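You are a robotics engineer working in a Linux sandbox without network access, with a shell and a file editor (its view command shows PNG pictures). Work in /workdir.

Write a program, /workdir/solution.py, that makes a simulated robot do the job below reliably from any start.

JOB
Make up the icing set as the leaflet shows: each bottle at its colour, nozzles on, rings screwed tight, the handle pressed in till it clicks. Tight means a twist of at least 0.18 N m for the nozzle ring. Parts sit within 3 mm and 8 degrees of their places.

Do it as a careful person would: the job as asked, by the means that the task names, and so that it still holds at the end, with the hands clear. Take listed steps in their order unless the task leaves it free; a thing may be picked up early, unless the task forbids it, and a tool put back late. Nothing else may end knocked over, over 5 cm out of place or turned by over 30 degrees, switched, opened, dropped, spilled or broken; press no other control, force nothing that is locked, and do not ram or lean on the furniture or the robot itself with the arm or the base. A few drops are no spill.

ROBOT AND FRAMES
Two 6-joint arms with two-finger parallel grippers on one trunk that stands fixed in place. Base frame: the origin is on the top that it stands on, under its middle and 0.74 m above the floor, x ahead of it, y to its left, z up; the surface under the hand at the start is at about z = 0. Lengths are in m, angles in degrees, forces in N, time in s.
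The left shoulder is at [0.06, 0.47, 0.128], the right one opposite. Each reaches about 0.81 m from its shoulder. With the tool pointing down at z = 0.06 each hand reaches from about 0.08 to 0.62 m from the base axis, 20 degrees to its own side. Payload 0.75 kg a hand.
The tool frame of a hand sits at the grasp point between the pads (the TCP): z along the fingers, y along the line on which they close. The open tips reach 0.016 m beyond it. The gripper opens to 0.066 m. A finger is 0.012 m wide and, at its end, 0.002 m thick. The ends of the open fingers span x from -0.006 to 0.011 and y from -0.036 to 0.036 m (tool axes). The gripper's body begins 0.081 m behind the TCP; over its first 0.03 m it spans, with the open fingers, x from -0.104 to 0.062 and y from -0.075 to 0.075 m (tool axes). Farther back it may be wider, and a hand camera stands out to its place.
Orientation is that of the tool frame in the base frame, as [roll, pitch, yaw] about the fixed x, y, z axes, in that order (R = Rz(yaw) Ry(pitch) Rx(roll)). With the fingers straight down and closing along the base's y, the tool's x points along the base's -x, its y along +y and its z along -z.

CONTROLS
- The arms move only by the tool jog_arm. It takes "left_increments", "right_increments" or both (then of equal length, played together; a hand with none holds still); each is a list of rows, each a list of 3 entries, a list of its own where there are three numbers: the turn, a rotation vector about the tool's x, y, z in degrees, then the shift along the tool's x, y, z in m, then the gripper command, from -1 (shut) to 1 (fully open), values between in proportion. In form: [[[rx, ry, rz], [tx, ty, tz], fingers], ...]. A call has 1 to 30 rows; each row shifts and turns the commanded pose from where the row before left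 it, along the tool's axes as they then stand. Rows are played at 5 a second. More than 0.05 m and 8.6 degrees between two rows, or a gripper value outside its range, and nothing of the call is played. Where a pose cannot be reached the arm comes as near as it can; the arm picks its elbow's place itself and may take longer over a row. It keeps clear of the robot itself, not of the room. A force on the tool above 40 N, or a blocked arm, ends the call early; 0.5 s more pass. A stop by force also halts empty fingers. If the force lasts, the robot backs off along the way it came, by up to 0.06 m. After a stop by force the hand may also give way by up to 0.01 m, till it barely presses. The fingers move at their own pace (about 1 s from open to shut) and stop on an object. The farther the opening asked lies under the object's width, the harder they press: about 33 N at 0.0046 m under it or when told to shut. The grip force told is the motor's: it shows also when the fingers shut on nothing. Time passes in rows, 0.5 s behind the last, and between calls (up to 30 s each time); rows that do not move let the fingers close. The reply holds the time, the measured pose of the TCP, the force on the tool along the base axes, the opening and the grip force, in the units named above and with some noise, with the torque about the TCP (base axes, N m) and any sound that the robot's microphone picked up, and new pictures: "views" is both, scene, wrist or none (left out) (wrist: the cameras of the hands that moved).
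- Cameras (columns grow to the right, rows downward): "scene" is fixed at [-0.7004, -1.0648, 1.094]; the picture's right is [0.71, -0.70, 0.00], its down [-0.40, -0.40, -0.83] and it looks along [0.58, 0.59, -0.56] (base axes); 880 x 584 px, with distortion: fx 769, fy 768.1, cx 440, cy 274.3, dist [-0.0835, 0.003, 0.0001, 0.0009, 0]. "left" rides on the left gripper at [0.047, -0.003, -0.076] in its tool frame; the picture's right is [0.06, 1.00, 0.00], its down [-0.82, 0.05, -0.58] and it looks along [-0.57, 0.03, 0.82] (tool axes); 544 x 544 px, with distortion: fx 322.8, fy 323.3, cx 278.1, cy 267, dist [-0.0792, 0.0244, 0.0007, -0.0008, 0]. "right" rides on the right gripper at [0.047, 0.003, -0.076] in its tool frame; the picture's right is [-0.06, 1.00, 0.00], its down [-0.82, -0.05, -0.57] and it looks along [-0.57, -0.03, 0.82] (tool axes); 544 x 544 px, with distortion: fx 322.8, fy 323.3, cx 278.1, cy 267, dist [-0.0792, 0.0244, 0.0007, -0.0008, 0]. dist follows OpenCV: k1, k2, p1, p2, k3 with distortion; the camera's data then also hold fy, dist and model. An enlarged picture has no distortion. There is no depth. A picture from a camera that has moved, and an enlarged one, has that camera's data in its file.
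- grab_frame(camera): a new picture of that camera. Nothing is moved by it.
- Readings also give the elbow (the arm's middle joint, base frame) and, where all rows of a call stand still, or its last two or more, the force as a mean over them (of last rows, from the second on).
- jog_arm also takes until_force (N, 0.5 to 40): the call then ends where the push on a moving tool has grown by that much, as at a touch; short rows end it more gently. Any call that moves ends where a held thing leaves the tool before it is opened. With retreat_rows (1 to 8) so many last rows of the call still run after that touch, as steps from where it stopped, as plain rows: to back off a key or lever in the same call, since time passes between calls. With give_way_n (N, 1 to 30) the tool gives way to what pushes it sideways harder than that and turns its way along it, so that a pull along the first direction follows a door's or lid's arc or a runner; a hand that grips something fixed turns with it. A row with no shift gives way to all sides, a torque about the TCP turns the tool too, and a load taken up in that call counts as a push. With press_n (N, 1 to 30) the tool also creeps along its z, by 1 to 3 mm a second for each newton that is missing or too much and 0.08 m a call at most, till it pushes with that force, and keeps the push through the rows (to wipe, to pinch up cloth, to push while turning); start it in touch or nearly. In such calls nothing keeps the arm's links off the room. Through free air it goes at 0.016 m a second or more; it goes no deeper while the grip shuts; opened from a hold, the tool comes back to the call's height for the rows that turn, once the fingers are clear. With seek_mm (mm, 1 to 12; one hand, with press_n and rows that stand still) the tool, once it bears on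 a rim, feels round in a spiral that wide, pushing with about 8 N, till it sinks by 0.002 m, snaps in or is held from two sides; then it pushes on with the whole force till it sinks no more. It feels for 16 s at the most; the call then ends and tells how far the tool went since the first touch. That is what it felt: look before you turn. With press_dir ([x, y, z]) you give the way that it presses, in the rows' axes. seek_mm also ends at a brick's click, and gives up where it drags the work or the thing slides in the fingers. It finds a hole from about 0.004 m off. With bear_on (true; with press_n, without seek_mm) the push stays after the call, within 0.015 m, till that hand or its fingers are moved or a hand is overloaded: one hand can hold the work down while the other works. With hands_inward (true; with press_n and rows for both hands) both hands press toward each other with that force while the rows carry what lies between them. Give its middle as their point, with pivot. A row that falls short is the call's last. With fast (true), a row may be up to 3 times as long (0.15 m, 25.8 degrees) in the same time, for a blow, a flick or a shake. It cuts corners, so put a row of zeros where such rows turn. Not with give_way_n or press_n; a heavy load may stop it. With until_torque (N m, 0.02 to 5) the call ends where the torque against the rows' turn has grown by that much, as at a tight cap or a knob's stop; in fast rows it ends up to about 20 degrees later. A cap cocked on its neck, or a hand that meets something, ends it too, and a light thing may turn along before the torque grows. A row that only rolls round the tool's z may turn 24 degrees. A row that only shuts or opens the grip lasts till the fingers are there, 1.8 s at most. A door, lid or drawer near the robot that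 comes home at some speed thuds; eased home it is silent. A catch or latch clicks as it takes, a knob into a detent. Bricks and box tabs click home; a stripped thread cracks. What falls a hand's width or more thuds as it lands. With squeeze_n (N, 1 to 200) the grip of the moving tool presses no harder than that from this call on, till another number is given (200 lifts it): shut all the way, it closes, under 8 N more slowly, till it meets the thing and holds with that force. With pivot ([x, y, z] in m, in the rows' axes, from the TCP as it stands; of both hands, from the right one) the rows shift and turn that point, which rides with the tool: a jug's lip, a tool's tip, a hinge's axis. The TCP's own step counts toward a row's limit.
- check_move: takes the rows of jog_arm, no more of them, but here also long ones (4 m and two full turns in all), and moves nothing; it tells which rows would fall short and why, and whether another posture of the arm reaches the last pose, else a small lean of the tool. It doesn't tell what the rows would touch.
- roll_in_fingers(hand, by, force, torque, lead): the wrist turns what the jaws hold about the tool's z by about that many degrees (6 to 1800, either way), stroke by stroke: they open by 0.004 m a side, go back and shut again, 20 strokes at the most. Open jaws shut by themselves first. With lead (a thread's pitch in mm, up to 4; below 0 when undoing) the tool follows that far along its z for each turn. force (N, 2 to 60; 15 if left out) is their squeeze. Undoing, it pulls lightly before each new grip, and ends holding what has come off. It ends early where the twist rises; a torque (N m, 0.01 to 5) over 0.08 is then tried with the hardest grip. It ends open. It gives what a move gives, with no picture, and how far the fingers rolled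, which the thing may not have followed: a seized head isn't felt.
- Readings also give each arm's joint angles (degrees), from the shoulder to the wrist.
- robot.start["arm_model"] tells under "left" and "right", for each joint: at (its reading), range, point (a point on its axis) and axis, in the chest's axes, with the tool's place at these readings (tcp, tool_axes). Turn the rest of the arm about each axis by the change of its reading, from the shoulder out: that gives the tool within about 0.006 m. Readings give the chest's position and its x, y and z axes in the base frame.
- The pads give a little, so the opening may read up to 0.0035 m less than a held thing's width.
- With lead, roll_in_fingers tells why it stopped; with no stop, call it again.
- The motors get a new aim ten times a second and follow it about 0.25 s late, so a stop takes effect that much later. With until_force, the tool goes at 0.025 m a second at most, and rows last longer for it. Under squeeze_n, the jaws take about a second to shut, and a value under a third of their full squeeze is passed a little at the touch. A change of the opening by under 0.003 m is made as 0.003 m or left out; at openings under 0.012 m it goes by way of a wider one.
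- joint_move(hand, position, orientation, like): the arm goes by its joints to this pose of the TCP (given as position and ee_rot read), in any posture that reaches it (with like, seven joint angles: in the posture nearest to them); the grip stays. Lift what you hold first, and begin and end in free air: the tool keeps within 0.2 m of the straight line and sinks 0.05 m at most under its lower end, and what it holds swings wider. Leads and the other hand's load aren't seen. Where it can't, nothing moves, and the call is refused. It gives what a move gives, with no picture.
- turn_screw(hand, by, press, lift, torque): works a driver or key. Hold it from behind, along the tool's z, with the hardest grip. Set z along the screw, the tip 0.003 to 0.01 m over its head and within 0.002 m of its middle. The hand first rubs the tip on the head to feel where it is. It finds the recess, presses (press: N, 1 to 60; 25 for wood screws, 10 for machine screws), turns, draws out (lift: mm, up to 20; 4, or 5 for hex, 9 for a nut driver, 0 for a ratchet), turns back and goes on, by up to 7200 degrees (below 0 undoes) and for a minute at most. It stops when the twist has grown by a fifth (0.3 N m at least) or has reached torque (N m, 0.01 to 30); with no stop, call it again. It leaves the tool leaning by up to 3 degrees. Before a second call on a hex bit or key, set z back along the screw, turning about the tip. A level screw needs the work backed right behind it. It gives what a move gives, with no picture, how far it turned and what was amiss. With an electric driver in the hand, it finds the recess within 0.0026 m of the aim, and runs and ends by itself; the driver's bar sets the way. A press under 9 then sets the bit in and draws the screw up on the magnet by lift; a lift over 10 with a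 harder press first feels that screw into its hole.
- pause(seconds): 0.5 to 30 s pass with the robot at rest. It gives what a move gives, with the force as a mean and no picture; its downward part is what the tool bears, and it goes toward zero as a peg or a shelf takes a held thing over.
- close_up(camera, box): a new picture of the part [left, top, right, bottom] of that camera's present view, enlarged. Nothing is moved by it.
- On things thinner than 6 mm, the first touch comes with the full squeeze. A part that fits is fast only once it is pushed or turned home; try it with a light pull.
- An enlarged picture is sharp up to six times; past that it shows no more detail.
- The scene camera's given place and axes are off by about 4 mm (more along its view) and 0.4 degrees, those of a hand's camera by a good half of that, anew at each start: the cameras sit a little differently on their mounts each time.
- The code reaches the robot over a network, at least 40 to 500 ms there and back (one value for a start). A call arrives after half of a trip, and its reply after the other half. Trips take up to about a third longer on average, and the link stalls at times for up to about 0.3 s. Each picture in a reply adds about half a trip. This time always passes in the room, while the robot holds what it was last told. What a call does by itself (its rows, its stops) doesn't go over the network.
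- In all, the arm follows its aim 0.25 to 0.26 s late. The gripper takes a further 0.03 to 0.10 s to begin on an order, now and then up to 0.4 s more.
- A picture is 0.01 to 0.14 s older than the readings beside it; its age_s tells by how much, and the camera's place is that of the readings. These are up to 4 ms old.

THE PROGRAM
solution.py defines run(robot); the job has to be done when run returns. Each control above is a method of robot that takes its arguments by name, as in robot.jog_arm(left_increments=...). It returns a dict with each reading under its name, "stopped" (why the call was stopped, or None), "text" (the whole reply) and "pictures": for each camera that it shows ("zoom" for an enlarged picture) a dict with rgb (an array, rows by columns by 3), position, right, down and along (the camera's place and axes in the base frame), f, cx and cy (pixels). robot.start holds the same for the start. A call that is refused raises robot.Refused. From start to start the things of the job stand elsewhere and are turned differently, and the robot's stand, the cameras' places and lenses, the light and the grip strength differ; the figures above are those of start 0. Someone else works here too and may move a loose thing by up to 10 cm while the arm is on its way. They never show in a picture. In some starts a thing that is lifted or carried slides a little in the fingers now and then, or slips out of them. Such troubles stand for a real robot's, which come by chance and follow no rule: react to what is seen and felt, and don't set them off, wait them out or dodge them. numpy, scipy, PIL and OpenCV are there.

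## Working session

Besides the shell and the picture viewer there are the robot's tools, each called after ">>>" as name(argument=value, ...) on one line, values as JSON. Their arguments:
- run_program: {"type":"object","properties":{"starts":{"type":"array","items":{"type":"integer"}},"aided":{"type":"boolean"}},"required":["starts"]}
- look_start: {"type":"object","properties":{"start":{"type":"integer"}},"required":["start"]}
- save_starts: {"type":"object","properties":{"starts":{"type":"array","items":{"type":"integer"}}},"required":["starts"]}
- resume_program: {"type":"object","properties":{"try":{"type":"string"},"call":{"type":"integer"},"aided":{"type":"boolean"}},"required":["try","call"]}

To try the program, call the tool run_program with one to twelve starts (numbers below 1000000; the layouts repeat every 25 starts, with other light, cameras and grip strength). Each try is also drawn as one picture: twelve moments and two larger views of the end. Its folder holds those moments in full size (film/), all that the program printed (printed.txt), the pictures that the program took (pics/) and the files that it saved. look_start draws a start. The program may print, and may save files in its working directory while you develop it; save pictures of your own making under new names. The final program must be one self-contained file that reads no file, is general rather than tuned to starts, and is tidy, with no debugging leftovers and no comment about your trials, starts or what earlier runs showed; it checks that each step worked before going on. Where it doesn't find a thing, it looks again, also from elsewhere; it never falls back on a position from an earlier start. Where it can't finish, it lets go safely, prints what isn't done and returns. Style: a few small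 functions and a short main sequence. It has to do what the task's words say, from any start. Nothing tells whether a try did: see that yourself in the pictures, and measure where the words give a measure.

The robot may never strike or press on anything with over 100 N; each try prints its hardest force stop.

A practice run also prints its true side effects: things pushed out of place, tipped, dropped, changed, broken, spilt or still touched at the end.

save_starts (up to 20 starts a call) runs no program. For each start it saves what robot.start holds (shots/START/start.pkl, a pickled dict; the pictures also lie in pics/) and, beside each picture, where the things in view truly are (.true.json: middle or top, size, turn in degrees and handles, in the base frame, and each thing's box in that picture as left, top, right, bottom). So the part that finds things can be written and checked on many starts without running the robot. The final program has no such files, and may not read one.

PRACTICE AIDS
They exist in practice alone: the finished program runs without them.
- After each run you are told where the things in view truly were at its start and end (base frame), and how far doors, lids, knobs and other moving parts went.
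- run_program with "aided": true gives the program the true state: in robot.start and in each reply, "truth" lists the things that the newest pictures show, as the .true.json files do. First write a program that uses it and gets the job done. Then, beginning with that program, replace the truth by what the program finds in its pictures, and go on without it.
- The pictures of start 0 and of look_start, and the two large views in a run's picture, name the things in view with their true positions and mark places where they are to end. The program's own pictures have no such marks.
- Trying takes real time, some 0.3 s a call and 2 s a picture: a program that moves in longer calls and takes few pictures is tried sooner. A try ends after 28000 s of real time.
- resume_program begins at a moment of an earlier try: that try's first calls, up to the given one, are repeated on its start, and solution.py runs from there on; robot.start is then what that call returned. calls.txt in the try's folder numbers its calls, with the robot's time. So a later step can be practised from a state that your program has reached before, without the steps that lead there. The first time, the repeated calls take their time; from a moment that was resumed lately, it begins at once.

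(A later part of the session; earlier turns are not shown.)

View /workdir/dev/layouts.png

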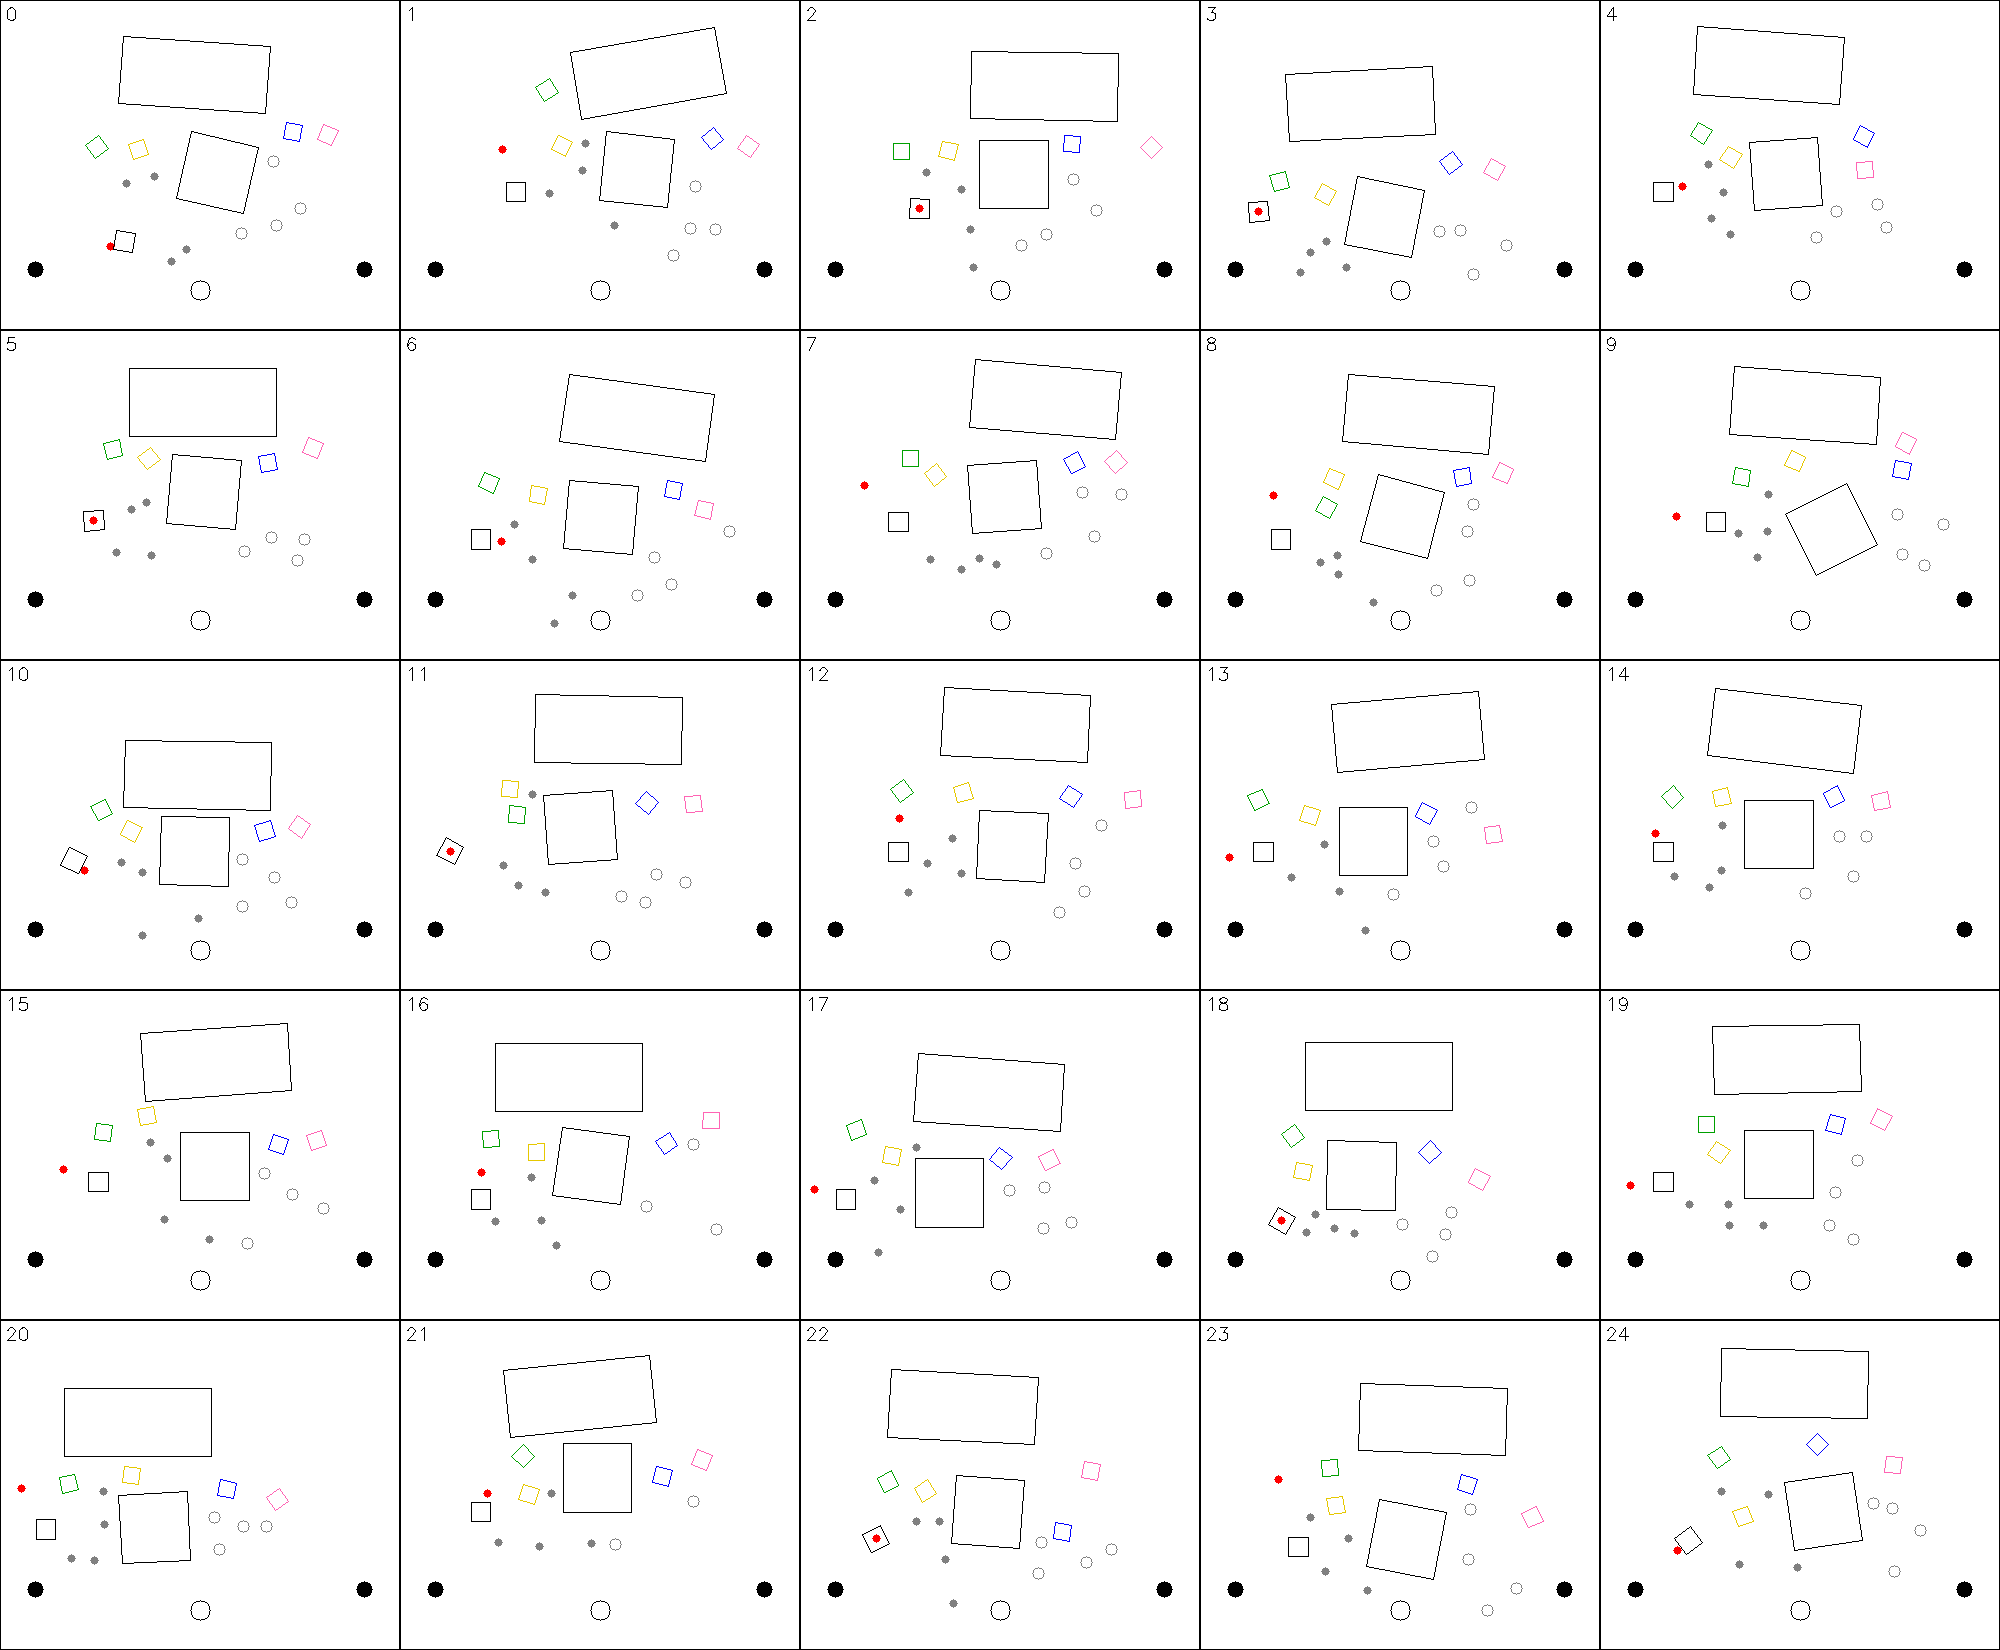

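```bash
cd /workdir; cat > dev/mont.py <<'E'
import sys, cv2, numpy as np
def mont(ims, cols, out, scale=1):
    ims=[cv2.imread(i) if isinstance(i,str) else i for i in ims]
    h=max(i.shape[0] for i in ims); w=max(i.shape[1] for i in ims)
    ims=[np.pad(i,((0,h-i.shape[0]),(0,w-i.shape[1]),(0,0))) for i in ims]
    while len(ims)%cols: ims.append(np.zeros_like(ims[0]))
    m=np.vstack([np.hstack(ims[i:i+cols]) for i in range(0,len(ims),cols)])
    if scale!=1: m=cv2.resize(m,None,fx=scale,fy=scale,interpolation=cv2.INTER_AREA if scale<1 else cv2.INTER_CUBIC)
    cv2.imwrite(out,m)
if __name__=='__main__':
    mont(sys.argv[4:],int(sys.argv[2]),sys.argv[1],float(sys.argv[3]))
E
python3 - <<'E'
import sys; sys.path.insert(0,'/workdir/dev')
from mont import *
mont([cv2.imread(f'/workdir/shots/{s}/pics/000_scene.png')[80:480,150:750] for s in range(1,10)],3,'/workdir/dev/m.png')
E
```

```text
(no output)
```

View /workdir/dev/m.png

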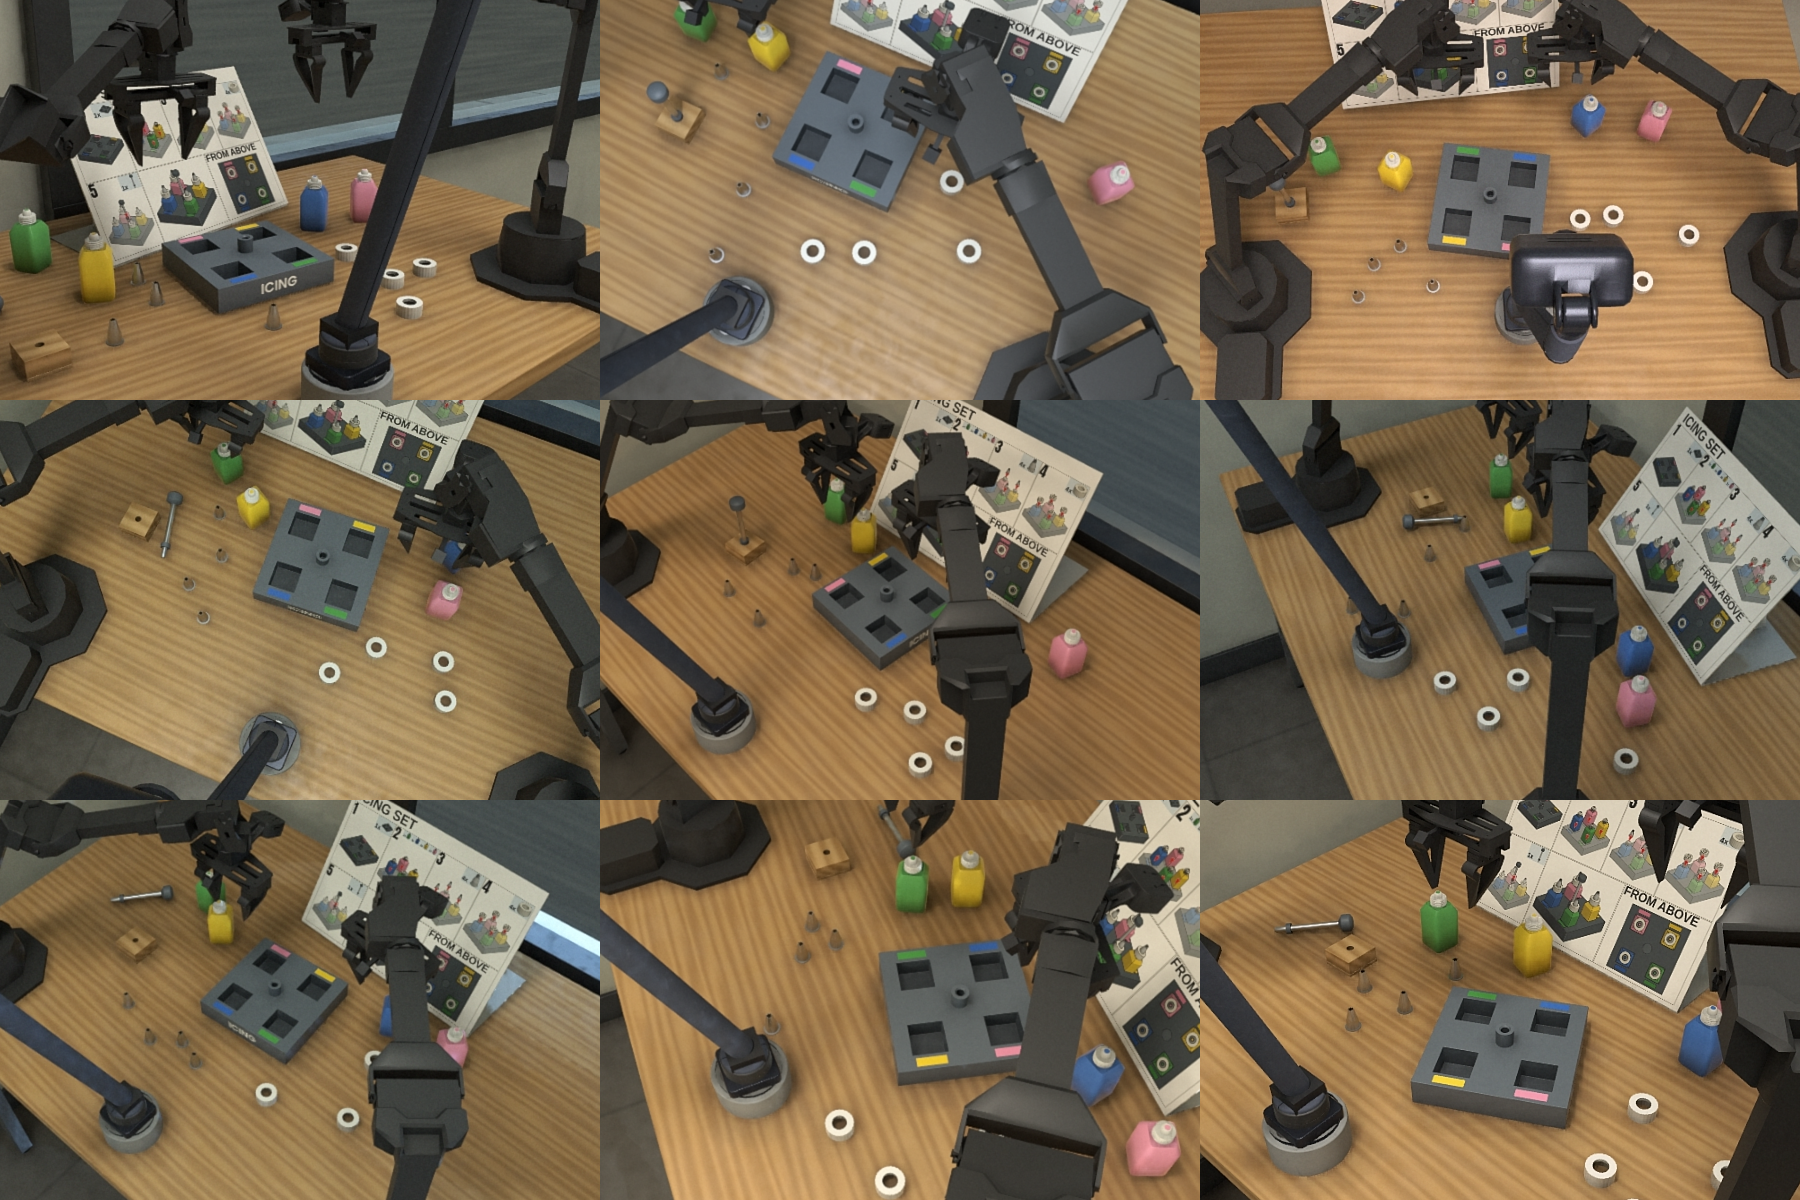

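```bash
cd /workdir; cat > solution.py <<'E'
import numpy as np, time
def run(robot):
    s=robot.start
    print(s['truth'])
    print([a for a in dir(robot) if not a.startswith('_')])
    t=time.time()
    r=robot.jog_arm(left_increments=[[[0,0,0],[0,0.03,-0.005],1]]*10,right_increments=[[[0,0,0],[0,-0.035,-0.005],1]]*10,views='scene')
    print(time.time()-t)
    print(r['text']); print(r.keys()); print(r['truth'])
    th=r['truth']
    th=th['things'] if isinstance(th,dict) and 'things' in th else th
    if isinstance(th,dict): th=th['scene']
    th=th['things'] if isinstance(th,dict) and 'things' in th else th
    seen=set()
    for t in th:
        if 'box' in t and t['name'] not in seen:
            seen.add(t['name'])
            b=t['box']
            if isinstance(b,dict): b=b.get('scene')
            if b is None: continue
            try:
                z=robot.close_up(camera='scene',box=[max(0,b[0]-10),max(0,b[1]-10),min(879,b[2]+10),min(583,b[3]+10)])
                print(t['name'],z['text'],{k:(v if k!='rgb' else v.shape) for k,v in z['pictures']['zoom'].items()})
            except robot.Refused as e: print(e)
E
```

```text
(no output)
```

>>> run_program(starts=[9], aided=true)

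```text
start 9: the program ran to its end; ended at 3 s after 1 calls; force stops 0; side effects: none; picture: runs/003_start9/film.png
truly, at the start (base frame, m): icing caddy middle [0.259, -0.09, 0.031], turned 117.0 degrees; pink icing bottle middle [0.505, -0.303, 0.049], turned -26.0 degrees; star nozzle middle [0.252, 0.093, 0.016], turned -15.0 degrees; yellow icing bottle middle [0.453, 0.013, 0.049], turned -112.0 degrees; star nozzle middle [0.178, 0.122, 0.016], turned 93.0 degrees; blue icing bottle middle [0.429, -0.292, 0.049], turned -100.0 degrees; star nozzle middle [0.36, 0.09, 0.016], turned -111.0 degrees; green icing bottle middle [0.408, 0.167, 0.049], turned -10.0 degrees; star nozzle middle [0.248, 0.175, 0.016], turned 92.0 degrees; nozzle ring middle [0.186, -0.292, 0.009], turned -15.0 degrees; nozzle ring middle [0.157, -0.356, 0.009], turned 58.0 degrees; nozzle ring middle [0.301, -0.279, 0.009], turned -119.0 degrees; nozzle ring middle [0.272, -0.411, 0.009], turned 58.0 degrees; caddy handle middle [0.297, 0.353, 0.012], turned 65.0 degrees; handle block middle [0.28, 0.24, 0.014], turned -90.0 degrees; icing set leaflet middle [0.612, -0.015, 0.133], turned -94.0 degrees
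truly, at the end (base frame, m): icing caddy middle [0.259, -0.09, 0.031], turned 117.0 degrees; pink icing bottle middle [0.505, -0.303, 0.049], turned -26.0 degrees; star nozzle middle [0.252, 0.093, 0.016], turned -15.0 degrees; yellow icing bottle middle [0.453, 0.013, 0.049], turned -112.0 degrees; star nozzle middle [0.178, 0.122, 0.016], turned 93.0 degrees; blue icing bottle middle [0.429, -0.292, 0.049], turned -100.0 degrees; star nozzle middle [0.36, 0.09, 0.016], turned -111.0 degrees; green icing bottle middle [0.408, 0.167, 0.049], turned -10.0 degrees; star nozzle middle [0.248, 0.175, 0.016], turned 92.0 degrees; nozzle ring middle [0.186, -0.292, 0.009], turned -15.0 degrees; nozzle ring middle [0.157, -0.356, 0.009], turned 58.0 degrees; nozzle ring middle [0.301, -0.279, 0.009], turned -119.0 degrees; nozzle ring middle [0.272, -0.411, 0.009], turned 58.0 degrees; caddy handle middle [0.297, 0.353, 0.012], turned 65.0 degrees; handle block middle [0.28, 0.24, 0.014], turned -90.0 degrees
 'left_joint angles', 'left_elbow', 'right_position', 'right_ee_rot', 'right_wrist_force', 'right_torque', 'right_width', 'right_gripper_force', 'right_joint angles', 'right_elbow', "left joints allow a turn about the tool's z of", "right joints allow a turn about the tool's z of", 'chest position', 'chest axes', 'truth', 'pictures'])
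[{'name': 'icing caddy', 'centre': [0.259, -0.09, 0.031], 'size': [0.196, 0.196, 0.062], 'yaw': 117.0, 'tilt': 0, 'foot_top_z': [0.0, 0.062]}, {'name': 'pink icing bottle', 'centre': [0.505, -0.303, 0.049], 'size': [0.046, 0.046, 0.098], 'yaw': -26.0, 'tilt': 0, 'foot_top_z': [0.0, 0.099]}, {'name': 'star nozzle', 'centre': [0.252, 0.093, 0.016], 'size': [0.023, 0.023, 0.032], 'yaw': -15.0, 'tilt': 0, 'foot_top_z': [0.0, 0.032]}, {'name': 'yellow icing bottle', 'centre': [0.453, 0.013, 0.049], 'size': [0.046, 0.046, 0.098], 'yaw': -112.0, 'tilt': 0, 'foot_top_z': [0.0, 0.099]}, {'name': 'star nozzle', 'centre': [0.178, 0.122, 0.016], 'size': [0.023, 0.023, 0.032], 'yaw': 93.0, 'tilt': 0, 'foot_top_z': [0.0, 0.032]}, {'name': 'blue icing bottle', 'centre': [0.429, -0.292, 0.049], 'size': [0.046, 0.046, 0.098], 'yaw': -100.0, 'tilt': 0, 'foot_top_z': [0.0, 0.099]}, {'name': 'star nozzle', 'centre': [0.36, 0.09, 0.016], 'size': [0.023, 0.023, 0.032], 'yaw': -111.0, 'tilt': 0, 'foot_top_z': [0.0, 0.032]}, {'name': 'green icing bottle', 'centre': [0.408, 0.167, 0.049], 'size': [0.046, 0.046, 0.098], 'yaw': -10.0, 'tilt': 0, 'foot_top_z': [0.0, 0.099]}, {'name': 'star nozzle', 'centre': [0.248, 0.175, 0.016], 'size': [0.023, 0.023, 0.032], 'yaw': 92.0, 'tilt': 0, 'foot_top_z': [0.0, 0.032]}, {'name': 'nozzle ring', 'centre': [0.186, -0.292, 0.009], 'size': [0.036, 0.036, 0.018], 'yaw': -15.0, 'tilt': 0, 'foot_top_z': [0.0, 0.018]}, {'name': 'nozzle ring', 'centre': [0.157, -0.356, 0.009], 'size': [0.036, 0.036, 0.018], 'yaw': 58.0, 'tilt': 0, 'foot_top_z': [0.0, 0.018]}, {'name': 'nozzle ring', 'centre': [0.301, -0.279, 0.009], 'size': [0.036, 0.036, 0.018], 'yaw': -119.0, 'tilt': 0, 'foot_top_z': [0.0, 0.018]}, {'name': 'nozzle ring', 'centre': [0.272, -0.411, 0.009], 'size':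 [0.036, 0.036, 0.018], 'yaw': 58.0, 'tilt': 0, 'foot_top_z': [0.0, 0.018]}, {'name': 'caddy handle', 'centre': [0.297, 0.353, 0.012], 'size': [0.03, 0.03, 0.132], 'yaw': 65.0, 'tilt': 86, 'foot_top_z': [-0.009, 0.033]}, {'name': 'handle block', 'centre': [0.28, 0.24, 0.014], 'size': [0.056, 0.056, 0.028], 'yaw': -90.0, 'tilt': 0, 'foot_top_z': [0.0, 0.028]}]
```

```bash
cd /workdir; ls -R runs/003_start9 | head -40; cut -c1-600 runs/003_start9/printed.txt | head -40; cat runs/003_start9/calls.txt
```

```text
runs/003_start9:
calls.txt
film
film.png
pics
printed.txt
solution.py

runs/003_start9/film:
00_0s.png
01_0s.png
02_0s.png
03_3s.png
04_3s.png
05_3s.png
06_3s.png
07_3s.png
08_3s.png
09_3s.png
10_3s.png
11_3s.png

runs/003_start9/pics:
000_left.json
000_left.png
000_right.json
000_right.png
000_scene.json
000_scene.png
001_scene.json
001_scene.png
[{'name': 'icing caddy', 'centre': [0.259, -0.09, 0.031], 'size': [0.196, 0.196, 0.062], 'yaw': 117.0, 'tilt': 0, 'foot_top_z': [0.0, 0.062]}, {'name': 'pink icing bottle', 'centre': [0.505, -0.303, 0.049], 'size': [0.046, 0.046, 0.098], 'yaw': -26.0, 'tilt': 0, 'foot_top_z': [0.0, 0.099]}, {'name': 'star nozzle', 'centre': [0.252, 0.093, 0.016], 'size': [0.023, 0.023, 0.032], 'yaw': -15.0, 'tilt': 0, 'foot_top_z': [0.0, 0.032]}, {'name': 'yellow icing bottle', 'centre': [0.453, 0.013, 0.049], 'size': [0.046, 0.046, 0.098], 'yaw': -112.0, 'tilt': 0, 'foot_top_z': [0.0, 0.099]}, {'name': 'star 
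['Refused', 'start']
2.28570818901062
time_s: 2.8
left_position: [0.2906, 0.3191, 0.2755]
left_ee_rot: [179.6, -0.6, 179.7]
left_wrist_force: [7.6, -5.2, 4.4]
left_torque: [-0.06, -0.26, 0.05]
left_width: 0.0659
left_gripper_force: 0.1
left_joint angles: [33.2, -14.8, 0.0, 96.8, 0.0, 98.8, 32.9]
left_elbow: [0.0438, 0.48, 0.4329]
right_position: [0.3001, -0.641, 0.3921]
right_ee_rot: [179.5, -0.5, 179.9]
right_wrist_force: [-8.1, 5.4, -12.4]
right_torque: [-0.13, -0.26, -0.02]
right_width: 0.0659
right_gripper_force: 0.1
right_joint angles: [-35.5, -2.9, 0.0, 60.4, 0.2, 123.2, -35.3]
right_elbow: [0.096, -0.4961, 0.4309]
left joints allow a turn about the tool's z of: [200.0, -140.0]
right joints allow a turn about the tool's z of: [210.0, -140.0]
chest position: [-0.0001, 0.0, 0.1279]
chest axes: [[1.0, 0.0, 0.0], [0.0, 1.0, 0.0], [0.0, 0.0, 1.0]]
dict_keys(['stopped', 'text', 'time_s', 'left_position', 'left_ee_rot', 'left_wrist_force', 'left_torque', 'left_width', 'left_gripper_force', 'left_joint angles', 'left_elbow', 'right_position', 'right_ee_rot', 'right_wrist_force', 'right_torque', 'right_width', 'right_gripper_force', 'right_joint angles', 'right_elbow', "left joints allow a turn about the tool's z of", "right joints allow a turn about the tool's z of", 'chest position', 'chest axes', 'truth', 'pictures'])
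[{'name': 'icing caddy', 'centre': [0.259, -0.09, 0.031], 'size': [0.196, 0.196, 0.062], 'yaw': 117.0, 'tilt': 0, 'foot_top_z': [0.0, 0.062]}, {'name': 'pink icing bottle', 'centre': [0.505, -0.303, 0.049], 'size': [0.046, 0.046, 0.098], 'yaw': -26.0, 'tilt': 0, 'foot_top_z': [0.0, 0.099]}, {'name': 'star nozzle', 'centre': [0.252, 0.093, 0.016], 'size': [0.023, 0.023, 0.032], 'yaw': -15.0, 'tilt': 0, 'foot_top_z': [0.0, 0.032]}, {'name': 'yellow icing bottle', 'centre': [0.453, 0.013, 0.049], 'size': [0.046, 0.046, 0.098], 'yaw': -112.0, 'tilt': 0, 'foot_top_z': [0.0, 0.099]}, {'name': 'star 
1 2.8 s jog_arm
```

```bash
cd /workdir; cat > solution.py <<'E'
import numpy as np, time, cv2
def proj(p,X):
    R=np.array([p['right'],p['down'],p['along']]); c=R@(np.array(X)-p['position'])
    K=np.array([[p['f'],0,p['cx']],[0,p.get('fy',p['f']),p['cy']],[0,0,1]])
    return cv2.projectPoints(c[None],np.zeros(3),np.zeros(3),K,np.array(p['dist']))[0].ravel(), c[2]
def run(robot):
    s=robot.start
    r=robot.jog_arm(left_increments=[[[0,0,0],[0,0.03,-0.005],1]]*10,right_increments=[[[0,0,0],[0.005,-0.035,-0.005],1]]*10,views='scene')
    seen=set()
    p=r['pictures']['scene']
    for t in r['truth']:
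        if t['name'] not in seen:
            seen.add(t['name'])
            (u,v),d=proj(p,t['centre']); h=max(t['size'])*0.65*p['f']/d
            h=max(h,20)
            try:
                z=robot.close_up(camera='scene',box=[int(max(0,u-h)),int(max(0,v-h)),int(min(879,u+h)),int(min(583,v+h))])
                print(t['name'],z['text'][:300],{k:(v if k!='rgb' else v.shape) for k,v in z['pictures']['zoom'].items()})
            except robot.Refused as e: print(e)
E
```

```text
(no output)
```

>>> run_program(starts=[9], aided=true)

```text
start 9: the program ran to its end; ended at 9 s after 10 calls; force stops 0; side effects: none; picture: runs/004_start9/film.png
truly, at the start (base frame, m): icing caddy middle [0.259, -0.09, 0.031], turned 117.0 degrees; pink icing bottle middle [0.505, -0.303, 0.049], turned -26.0 degrees; star nozzle middle [0.252, 0.093, 0.016], turned -15.0 degrees; yellow icing bottle middle [0.453, 0.013, 0.049], turned -112.0 degrees; star nozzle middle [0.178, 0.122, 0.016], turned 93.0 degrees; blue icing bottle middle [0.429, -0.292, 0.049], turned -100.0 degrees; star nozzle middle [0.36, 0.09, 0.016], turned -111.0 degrees; green icing bottle middle [0.408, 0.167, 0.049], turned -10.0 degrees; star nozzle middle [0.248, 0.175, 0.016], turned 92.0 degrees; nozzle ring middle [0.186, -0.292, 0.009], turned -15.0 degrees; nozzle ring middle [0.157, -0.356, 0.009], turned 58.0 degrees; nozzle ring middle [0.301, -0.279, 0.009], turned -119.0 degrees; nozzle ring middle [0.272, -0.411, 0.009], turned 58.0 degrees; caddy handle middle [0.297, 0.353, 0.012], turned 65.0 degrees; handle block middle [0.28, 0.24, 0.014], turned -90.0 degrees; icing set leaflet middle [0.612, -0.015, 0.133], turned -94.0 degrees
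truly, at the end (base frame, m): icing caddy middle [0.259, -0.09, 0.031], turned 117.0 degrees; pink icing bottle middle [0.505, -0.303, 0.049], turned -26.0 degrees; star nozzle middle [0.252, 0.093, 0.016], turned -15.0 degrees; yellow icing bottle middle [0.453, 0.013, 0.049], turned -112.0 degrees; star nozzle middle [0.178, 0.122, 0.016], turned 93.0 degrees; blue icing bottle middle [0.429, -0.292, 0.049], turned -100.0 degrees; star nozzle middle [0.36, 0.09, 0.016], turned -111.0 degrees; green icing bottle middle [0.408, 0.167, 0.049], turned -10.0 degrees; star nozzle middle [0.248, 0.175, 0.016], turned 92.0 degrees; nozzle ring middle [0.186, -0.292, 0.009], turned -15.0 degrees; nozzle ring middle [0.157, -0.356, 0.009], turned 58.0 degrees; nozzle ring middle [0.301, -0.279, 0.009], turned -119.0 degrees; nozzle ring middle [0.272, -0.411, 0.009], turned 58.0 degrees; caddy handle middle [0.297, 0.353, 0.012], turned 65.0 degrees; handle block middle [0.28, 0.24, 0.014], turned -90.0 degrees
3042, -0.5363,  0.7008]), 'right': array([ 0.645 , -0.7642,  0.    ]), 'down': array([-0.4807, -0.4057, -0.7774]), 'along': array([ 0.5941,  0.5014, -0.629 ]), 'f': 4526.7, 'cx': -1101.9, 'cy': 187.0, 'age_s': 0.111, 'rgb': (580, 880, 3)}
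star nozzle 14.18 times; it has an f, cx and cy of its own {'position': array([-0.3042, -0.5363,  0.7008]), 'right': array([ 0.645 , -0.7642,  0.    ]), 'down': array([-0.4807, -0.4057, -0.7774]), 'along': array([ 0.5941,  0.5014, -0.629 ]), 'f': 10555.5, 'cx': 1647.0, 'cy': 208.4, 'age_s': 0.092, 'rgb': (580, 880, 3)}
yellow icing bottle 6.97 times; it has an f, cx and cy of its own {'position': array([-0.3042, -0.5363,  0.7008]), 'right': array([ 0.645 , -0.7642,  0.    ]), 'down': array([-0.4807, -0.4057, -0.7774]), 'along': array([ 0.5941,  0.5014, -0.629 ]), 'f': 5186.6, 'cx': 129.3, 'cy': 659.2, 'age_s': 0.103, 'rgb': (580, 880, 3)}
blue icing bottle 5.85 times; it has an f, cx and cy of its own {'position': array([-0.3042, -0.5363,  0.7008]), 'right': array([ 0.645 , -0.7642,  0.    ]), 'down': array([-0.4807, -0.4057, -0.7774]), 'along': array([ 0.5941,  0.5014, -0.629 ]), 'f': 4354.2, 'cx': -845.7, 'cy': 43.0, 'age_s': 0.104, 'rgb': (580, 880, 3)}
green icing bottle 7.21 times; it has an f, cx and cy of its own {'position': array([-0.3042, -0.5363,  0.7008]), 'right': array([ 0.645 , -0.7642,  0.    ]), 'down': array([-0.4807, -0.4057, -0.7774]), 'along': array([ 0.5941,  0.5014, -0.629 ]), 'f': 5366.2, 'cx': 794.2, 'cy': 842.1, 'age_s': 0.098, 'rgb': (580, 880, 3)}
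nozzle ring 13.84 times; it has an f, cx and cy of its own {'position': array([-0.3042, -0.5363,  0.7008]), 'right': array([ 0.645 , -0.7642,  0.    ]), 'down': array([-0.4807, -0.4057, -0.7774]), 'along': array([ 0.5941,  0.5014, -0.629 ]), 'f': 10306.4, 'cx': -1127.3, 'cy': -2168.1, 'age_s': 0.056, 'rgb': (580, 880, 3)}
caddy handle 5.56 times; it has an f, cx and cy of its own {'position': array([-0.3042, -0.5363,  0.7008]), 'right': array([ 0.645 , -0.7642,  0.    ]), 'down': array([-0.4807, -0.4057, -0.7774]), 'along': array([ 0.5941,  0.5014, -0.629 ]), 'f': 4140.3, 'cx': 1423.9, 'cy': 676.7, 'age_s': 0.104, 'rgb': (580, 880, 3)}
handle block 12.26 times; it has an f, cx and cy of its own {'position': array([-0.3042, -0.5363,  0.7008]), 'right': array([ 0.645 , -0.7642,  0.    ]), 'down': array([-0.4807, -0.4057, -0.7774]), 'along': array([ 0.5941,  0.5014, -0.629 ]), 'f': 9130.7, 'cx': 2139.4, 'cy': 781.0, 'age_s': 0.105, 'rgb': (580, 880, 3)}
```

```bash
cd /workdir; ls runs/004_start9/pics/*.png; python3 dev/mont.py dev/m.png 3 0.7 runs/004_start9/pics/00[1-9]*.png  runs/004_start9/pics/010*.png
```

```text
runs/004_start9/pics/000_left.png
runs/004_start9/pics/000_right.png
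runs/004_start9/pics/000_scene.png
runs/004_start9/pics/001_scene.png
runs/004_start9/pics/002_zoom.png
runs/004_start9/pics/003_zoom.png
runs/004_start9/pics/004_zoom.png
runs/004_start9/pics/005_zoom.png
runs/004_start9/pics/006_zoom.png
runs/004_start9/pics/007_zoom.png
runs/004_start9/pics/008_zoom.png
runs/004_start9/pics/009_zoom.png
runs/004_start9/pics/011_zoom.png[ WARN:0@0.134] global loadsave.cpp:275 findDecoder imread_('runs/004_start9/pics/010*.png'): can't open/read file: check file path/integrity
Traceback (most recent call last):
  File "/workdir/dev/mont.py", line 11, in <module>
    mont(sys.argv[4:],int(sys.argv[2]),sys.argv[1],float(sys.argv[3]))
    ~~~~^^^^^^^^^^^^^^^^^^^^^^^^^^^^^^^^^^^^^^^^^^^^^^^^^^^^^^^^^^^^^^
  File "/workdir/dev/mont.py", line 4, in mont
    h=max(i.shape[0] for i in ims); w=max(i.shape[1] for i in ims)
  File "/workdir/dev/mont.py", line 4, in <genexpr>
    h=max(i.shape[0] for i in ims); w=max(i.shape[1] for i in ims)
          ^^^^^^^
AttributeError: 'NoneType' object has no attribute 'shape'
```

View /workdir/dev/m.png

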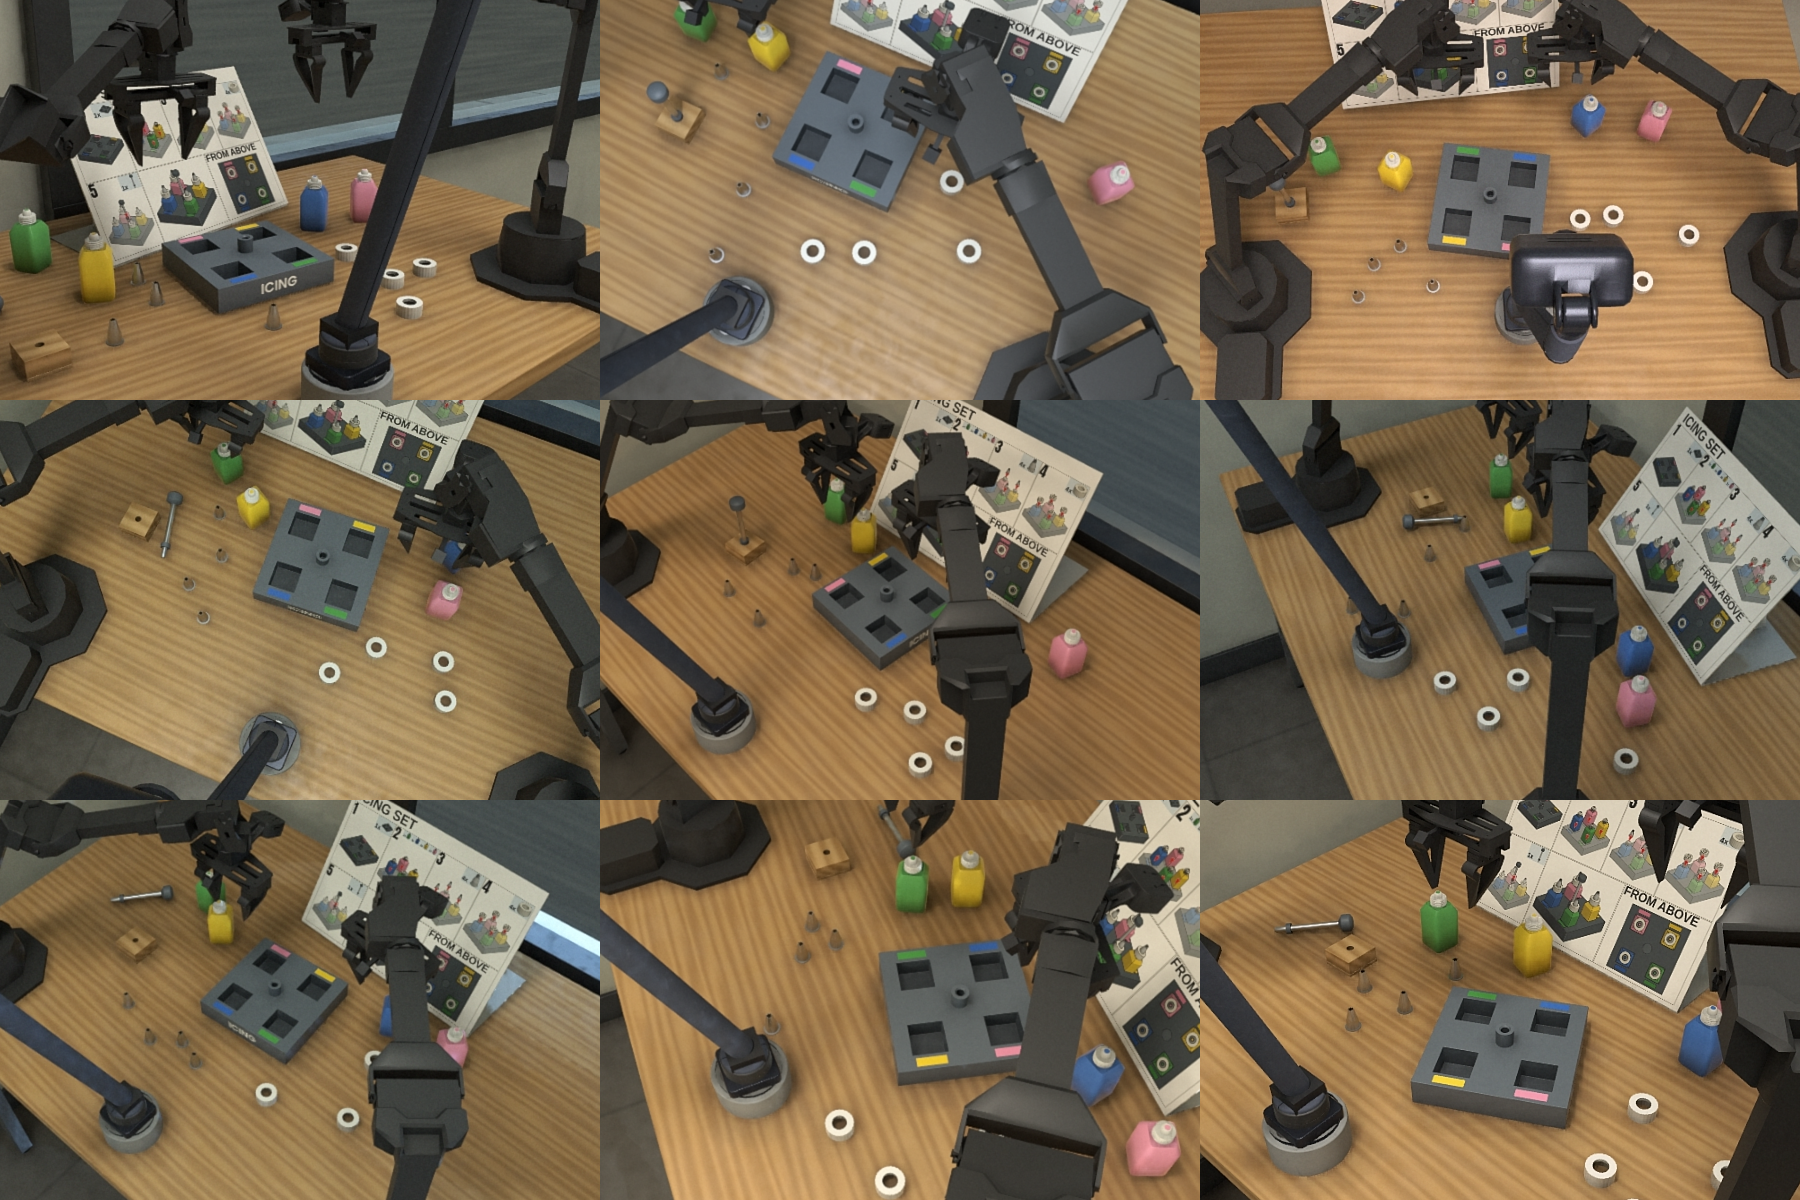

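```bash
cd /workdir; rm dev/m.png; P=runs/004_start9/pics; python3 dev/mont.py dev/m.png 3 0.7 $P/002_zoom.png $P/003_zoom.png $P/004_zoom.png $P/008_zoom.png $P/009_zoom.png $P/011_zoom.png
```

```text
(no output)
```

View /workdir/dev/m.png

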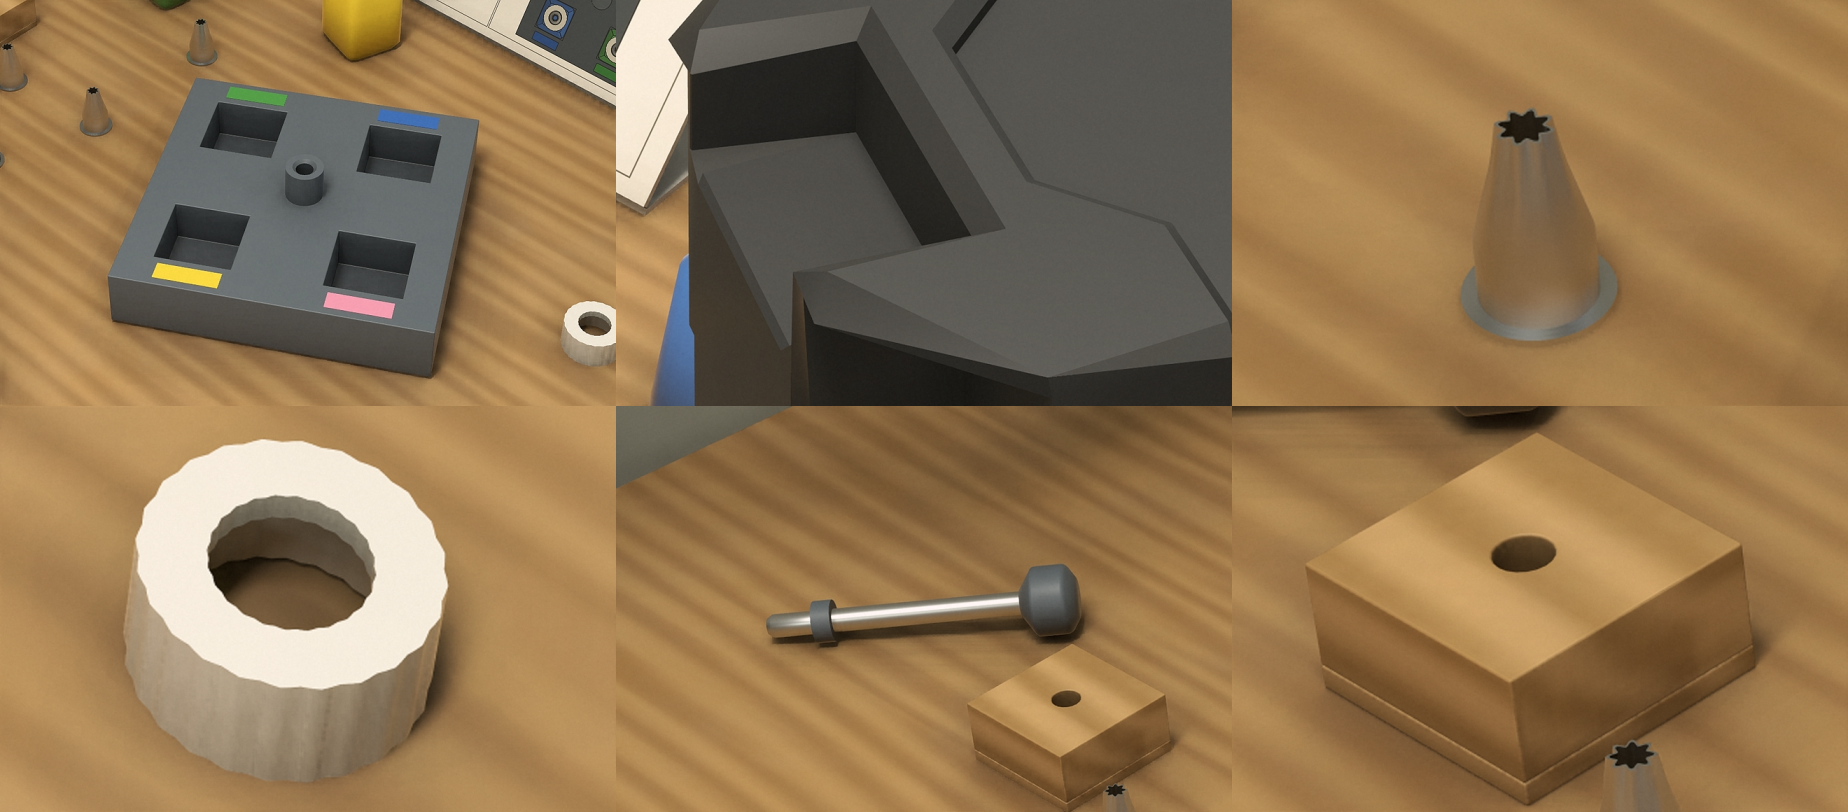

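```bash
cd /workdir; cat > solution.py <<'E'
import numpy as np, time, cv2
def proj(p,X):
    R=np.array([p['right'],p['down'],p['along']]); c=R@(np.array(X)-p['position'])
    K=np.array([[p['f'],0,p['cx']],[0,p.get('fy',p['f']),p['cy']],[0,0,1]])
    return cv2.projectPoints(c[None],np.zeros(3),np.zeros(3),K,np.array(p['dist']))[0].ravel(), c[2]
def run(robot):
    s=robot.start
    r=robot.jog_arm(left_increments=[[[0,0,0],[0,0.03,-0.015],1]]*10,right_increments=[[[0,0,0],[0.005,-0.02,-0.005],1]]*10,views='scene')
    seen=set()
    p=r['pictures']['scene']
    for t in s['truth']:
        if t['name'] not in seen:
            seen.add(t['name'])
            (u,v),d=proj(p,t['centre']); h=max(t['size'])*0.65*p['f']/d
            h=max(h,20)
            try:
                z=robot.close_up(camera='scene',box=[int(max(0,u-h)),int(max(0,v-h)),int(min(879,u+h)),int(min(583,v+h))])
                print(t['name'])
            except robot.Refused as e: print(e)
E
```

```text
(no output)
```

>>> run_program(starts=[1], aided=true)

```text
start 1: the program ran to its end; ended at 4 s after 11 calls; force stops 0; side effects: none; picture: runs/005_start1/film.png
truly, at the start (base frame, m): icing caddy middle [0.344, -0.106, 0.031], turned -96.0 degrees; pink icing bottle middle [0.41, -0.424, 0.049], turned 55.0 degrees; star nozzle middle [0.185, -0.04, 0.016], turned 55.0 degrees; yellow icing bottle middle [0.411, 0.108, 0.049], turned -26.0 degrees; star nozzle middle [0.277, 0.145, 0.016], turned 122.0 degrees; blue icing bottle middle [0.433, -0.321, 0.049], turned 40.0 degrees; star nozzle middle [0.342, 0.051, 0.016], turned -125.0 degrees; green icing bottle middle [0.571, 0.151, 0.049], turned -146.0 degrees; star nozzle middle [0.419, 0.041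, 0.016], turned 54.0 degrees; nozzle ring middle [0.099, -0.21, 0.009], turned 176.0 degrees; nozzle ring middle [0.177, -0.258, 0.009], turned -95.0 degrees; nozzle ring middle [0.295, -0.274, 0.009], turned 7.0 degrees; nozzle ring middle [0.174, -0.329, 0.009], turned -9.0 degrees; caddy handle middle [0.401, 0.278, 0.012], turned 65.0 degrees; handle block middle [0.28, 0.24, 0.014], turned -90.0 degrees; icing set leaflet middle [0.619, -0.138, 0.133], turned -80.0 degrees
truly, at the end (base frame, m): icing caddy middle [0.344, -0.106, 0.031], turned -96.0 degrees; pink icing bottle middle [0.41, -0.424, 0.049], turned 55.0 degrees; star nozzle middle [0.185, -0.04, 0.016], turned 55.0 degrees; yellow icing bottle middle [0.411, 0.108, 0.049], turned -26.0 degrees; star nozzle middle [0.277, 0.145, 0.016], turned 122.0 degrees; blue icing bottle middle [0.433, -0.321, 0.049], turned 40.0 degrees; star nozzle middle [0.342, 0.051, 0.016], turned -125.0 degrees; green icing bottle middle [0.571, 0.151, 0.049], turned -146.0 degrees; star nozzle middle [0.419, 0.041, 0.016], turned 54.0 degrees; nozzle ring middle [0.099, -0.21, 0.009], turned 176.0 degrees; nozzle ring middle [0.177, -0.258, 0.009], turned -95.0 degrees; nozzle ring middle [0.295, -0.274, 0.009], turned 7.0 degrees; nozzle ring middle [0.174, -0.329, 0.009], turned -9.0 degrees; caddy handle middle [0.401, 0.278, 0.012], turned 65.0 degrees; handle block middle [0.28, 0.24, 0.014], turned -90.0 degrees
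icing caddy
pink icing bottle
star nozzle
yellow icing bottle
blue icing bottle
green icing bottle
nozzle ring
caddy handle
handle block
icing set leaflet
```

```bash
cd /workdir; rm dev/m.png; P=runs/005_start1/pics; Z=($(ls $P/*zoom.png)); python3 dev/mont.py dev/m.png 2 1 ${Z[9]} ${Z[3]}
```

```text
(no output)
```

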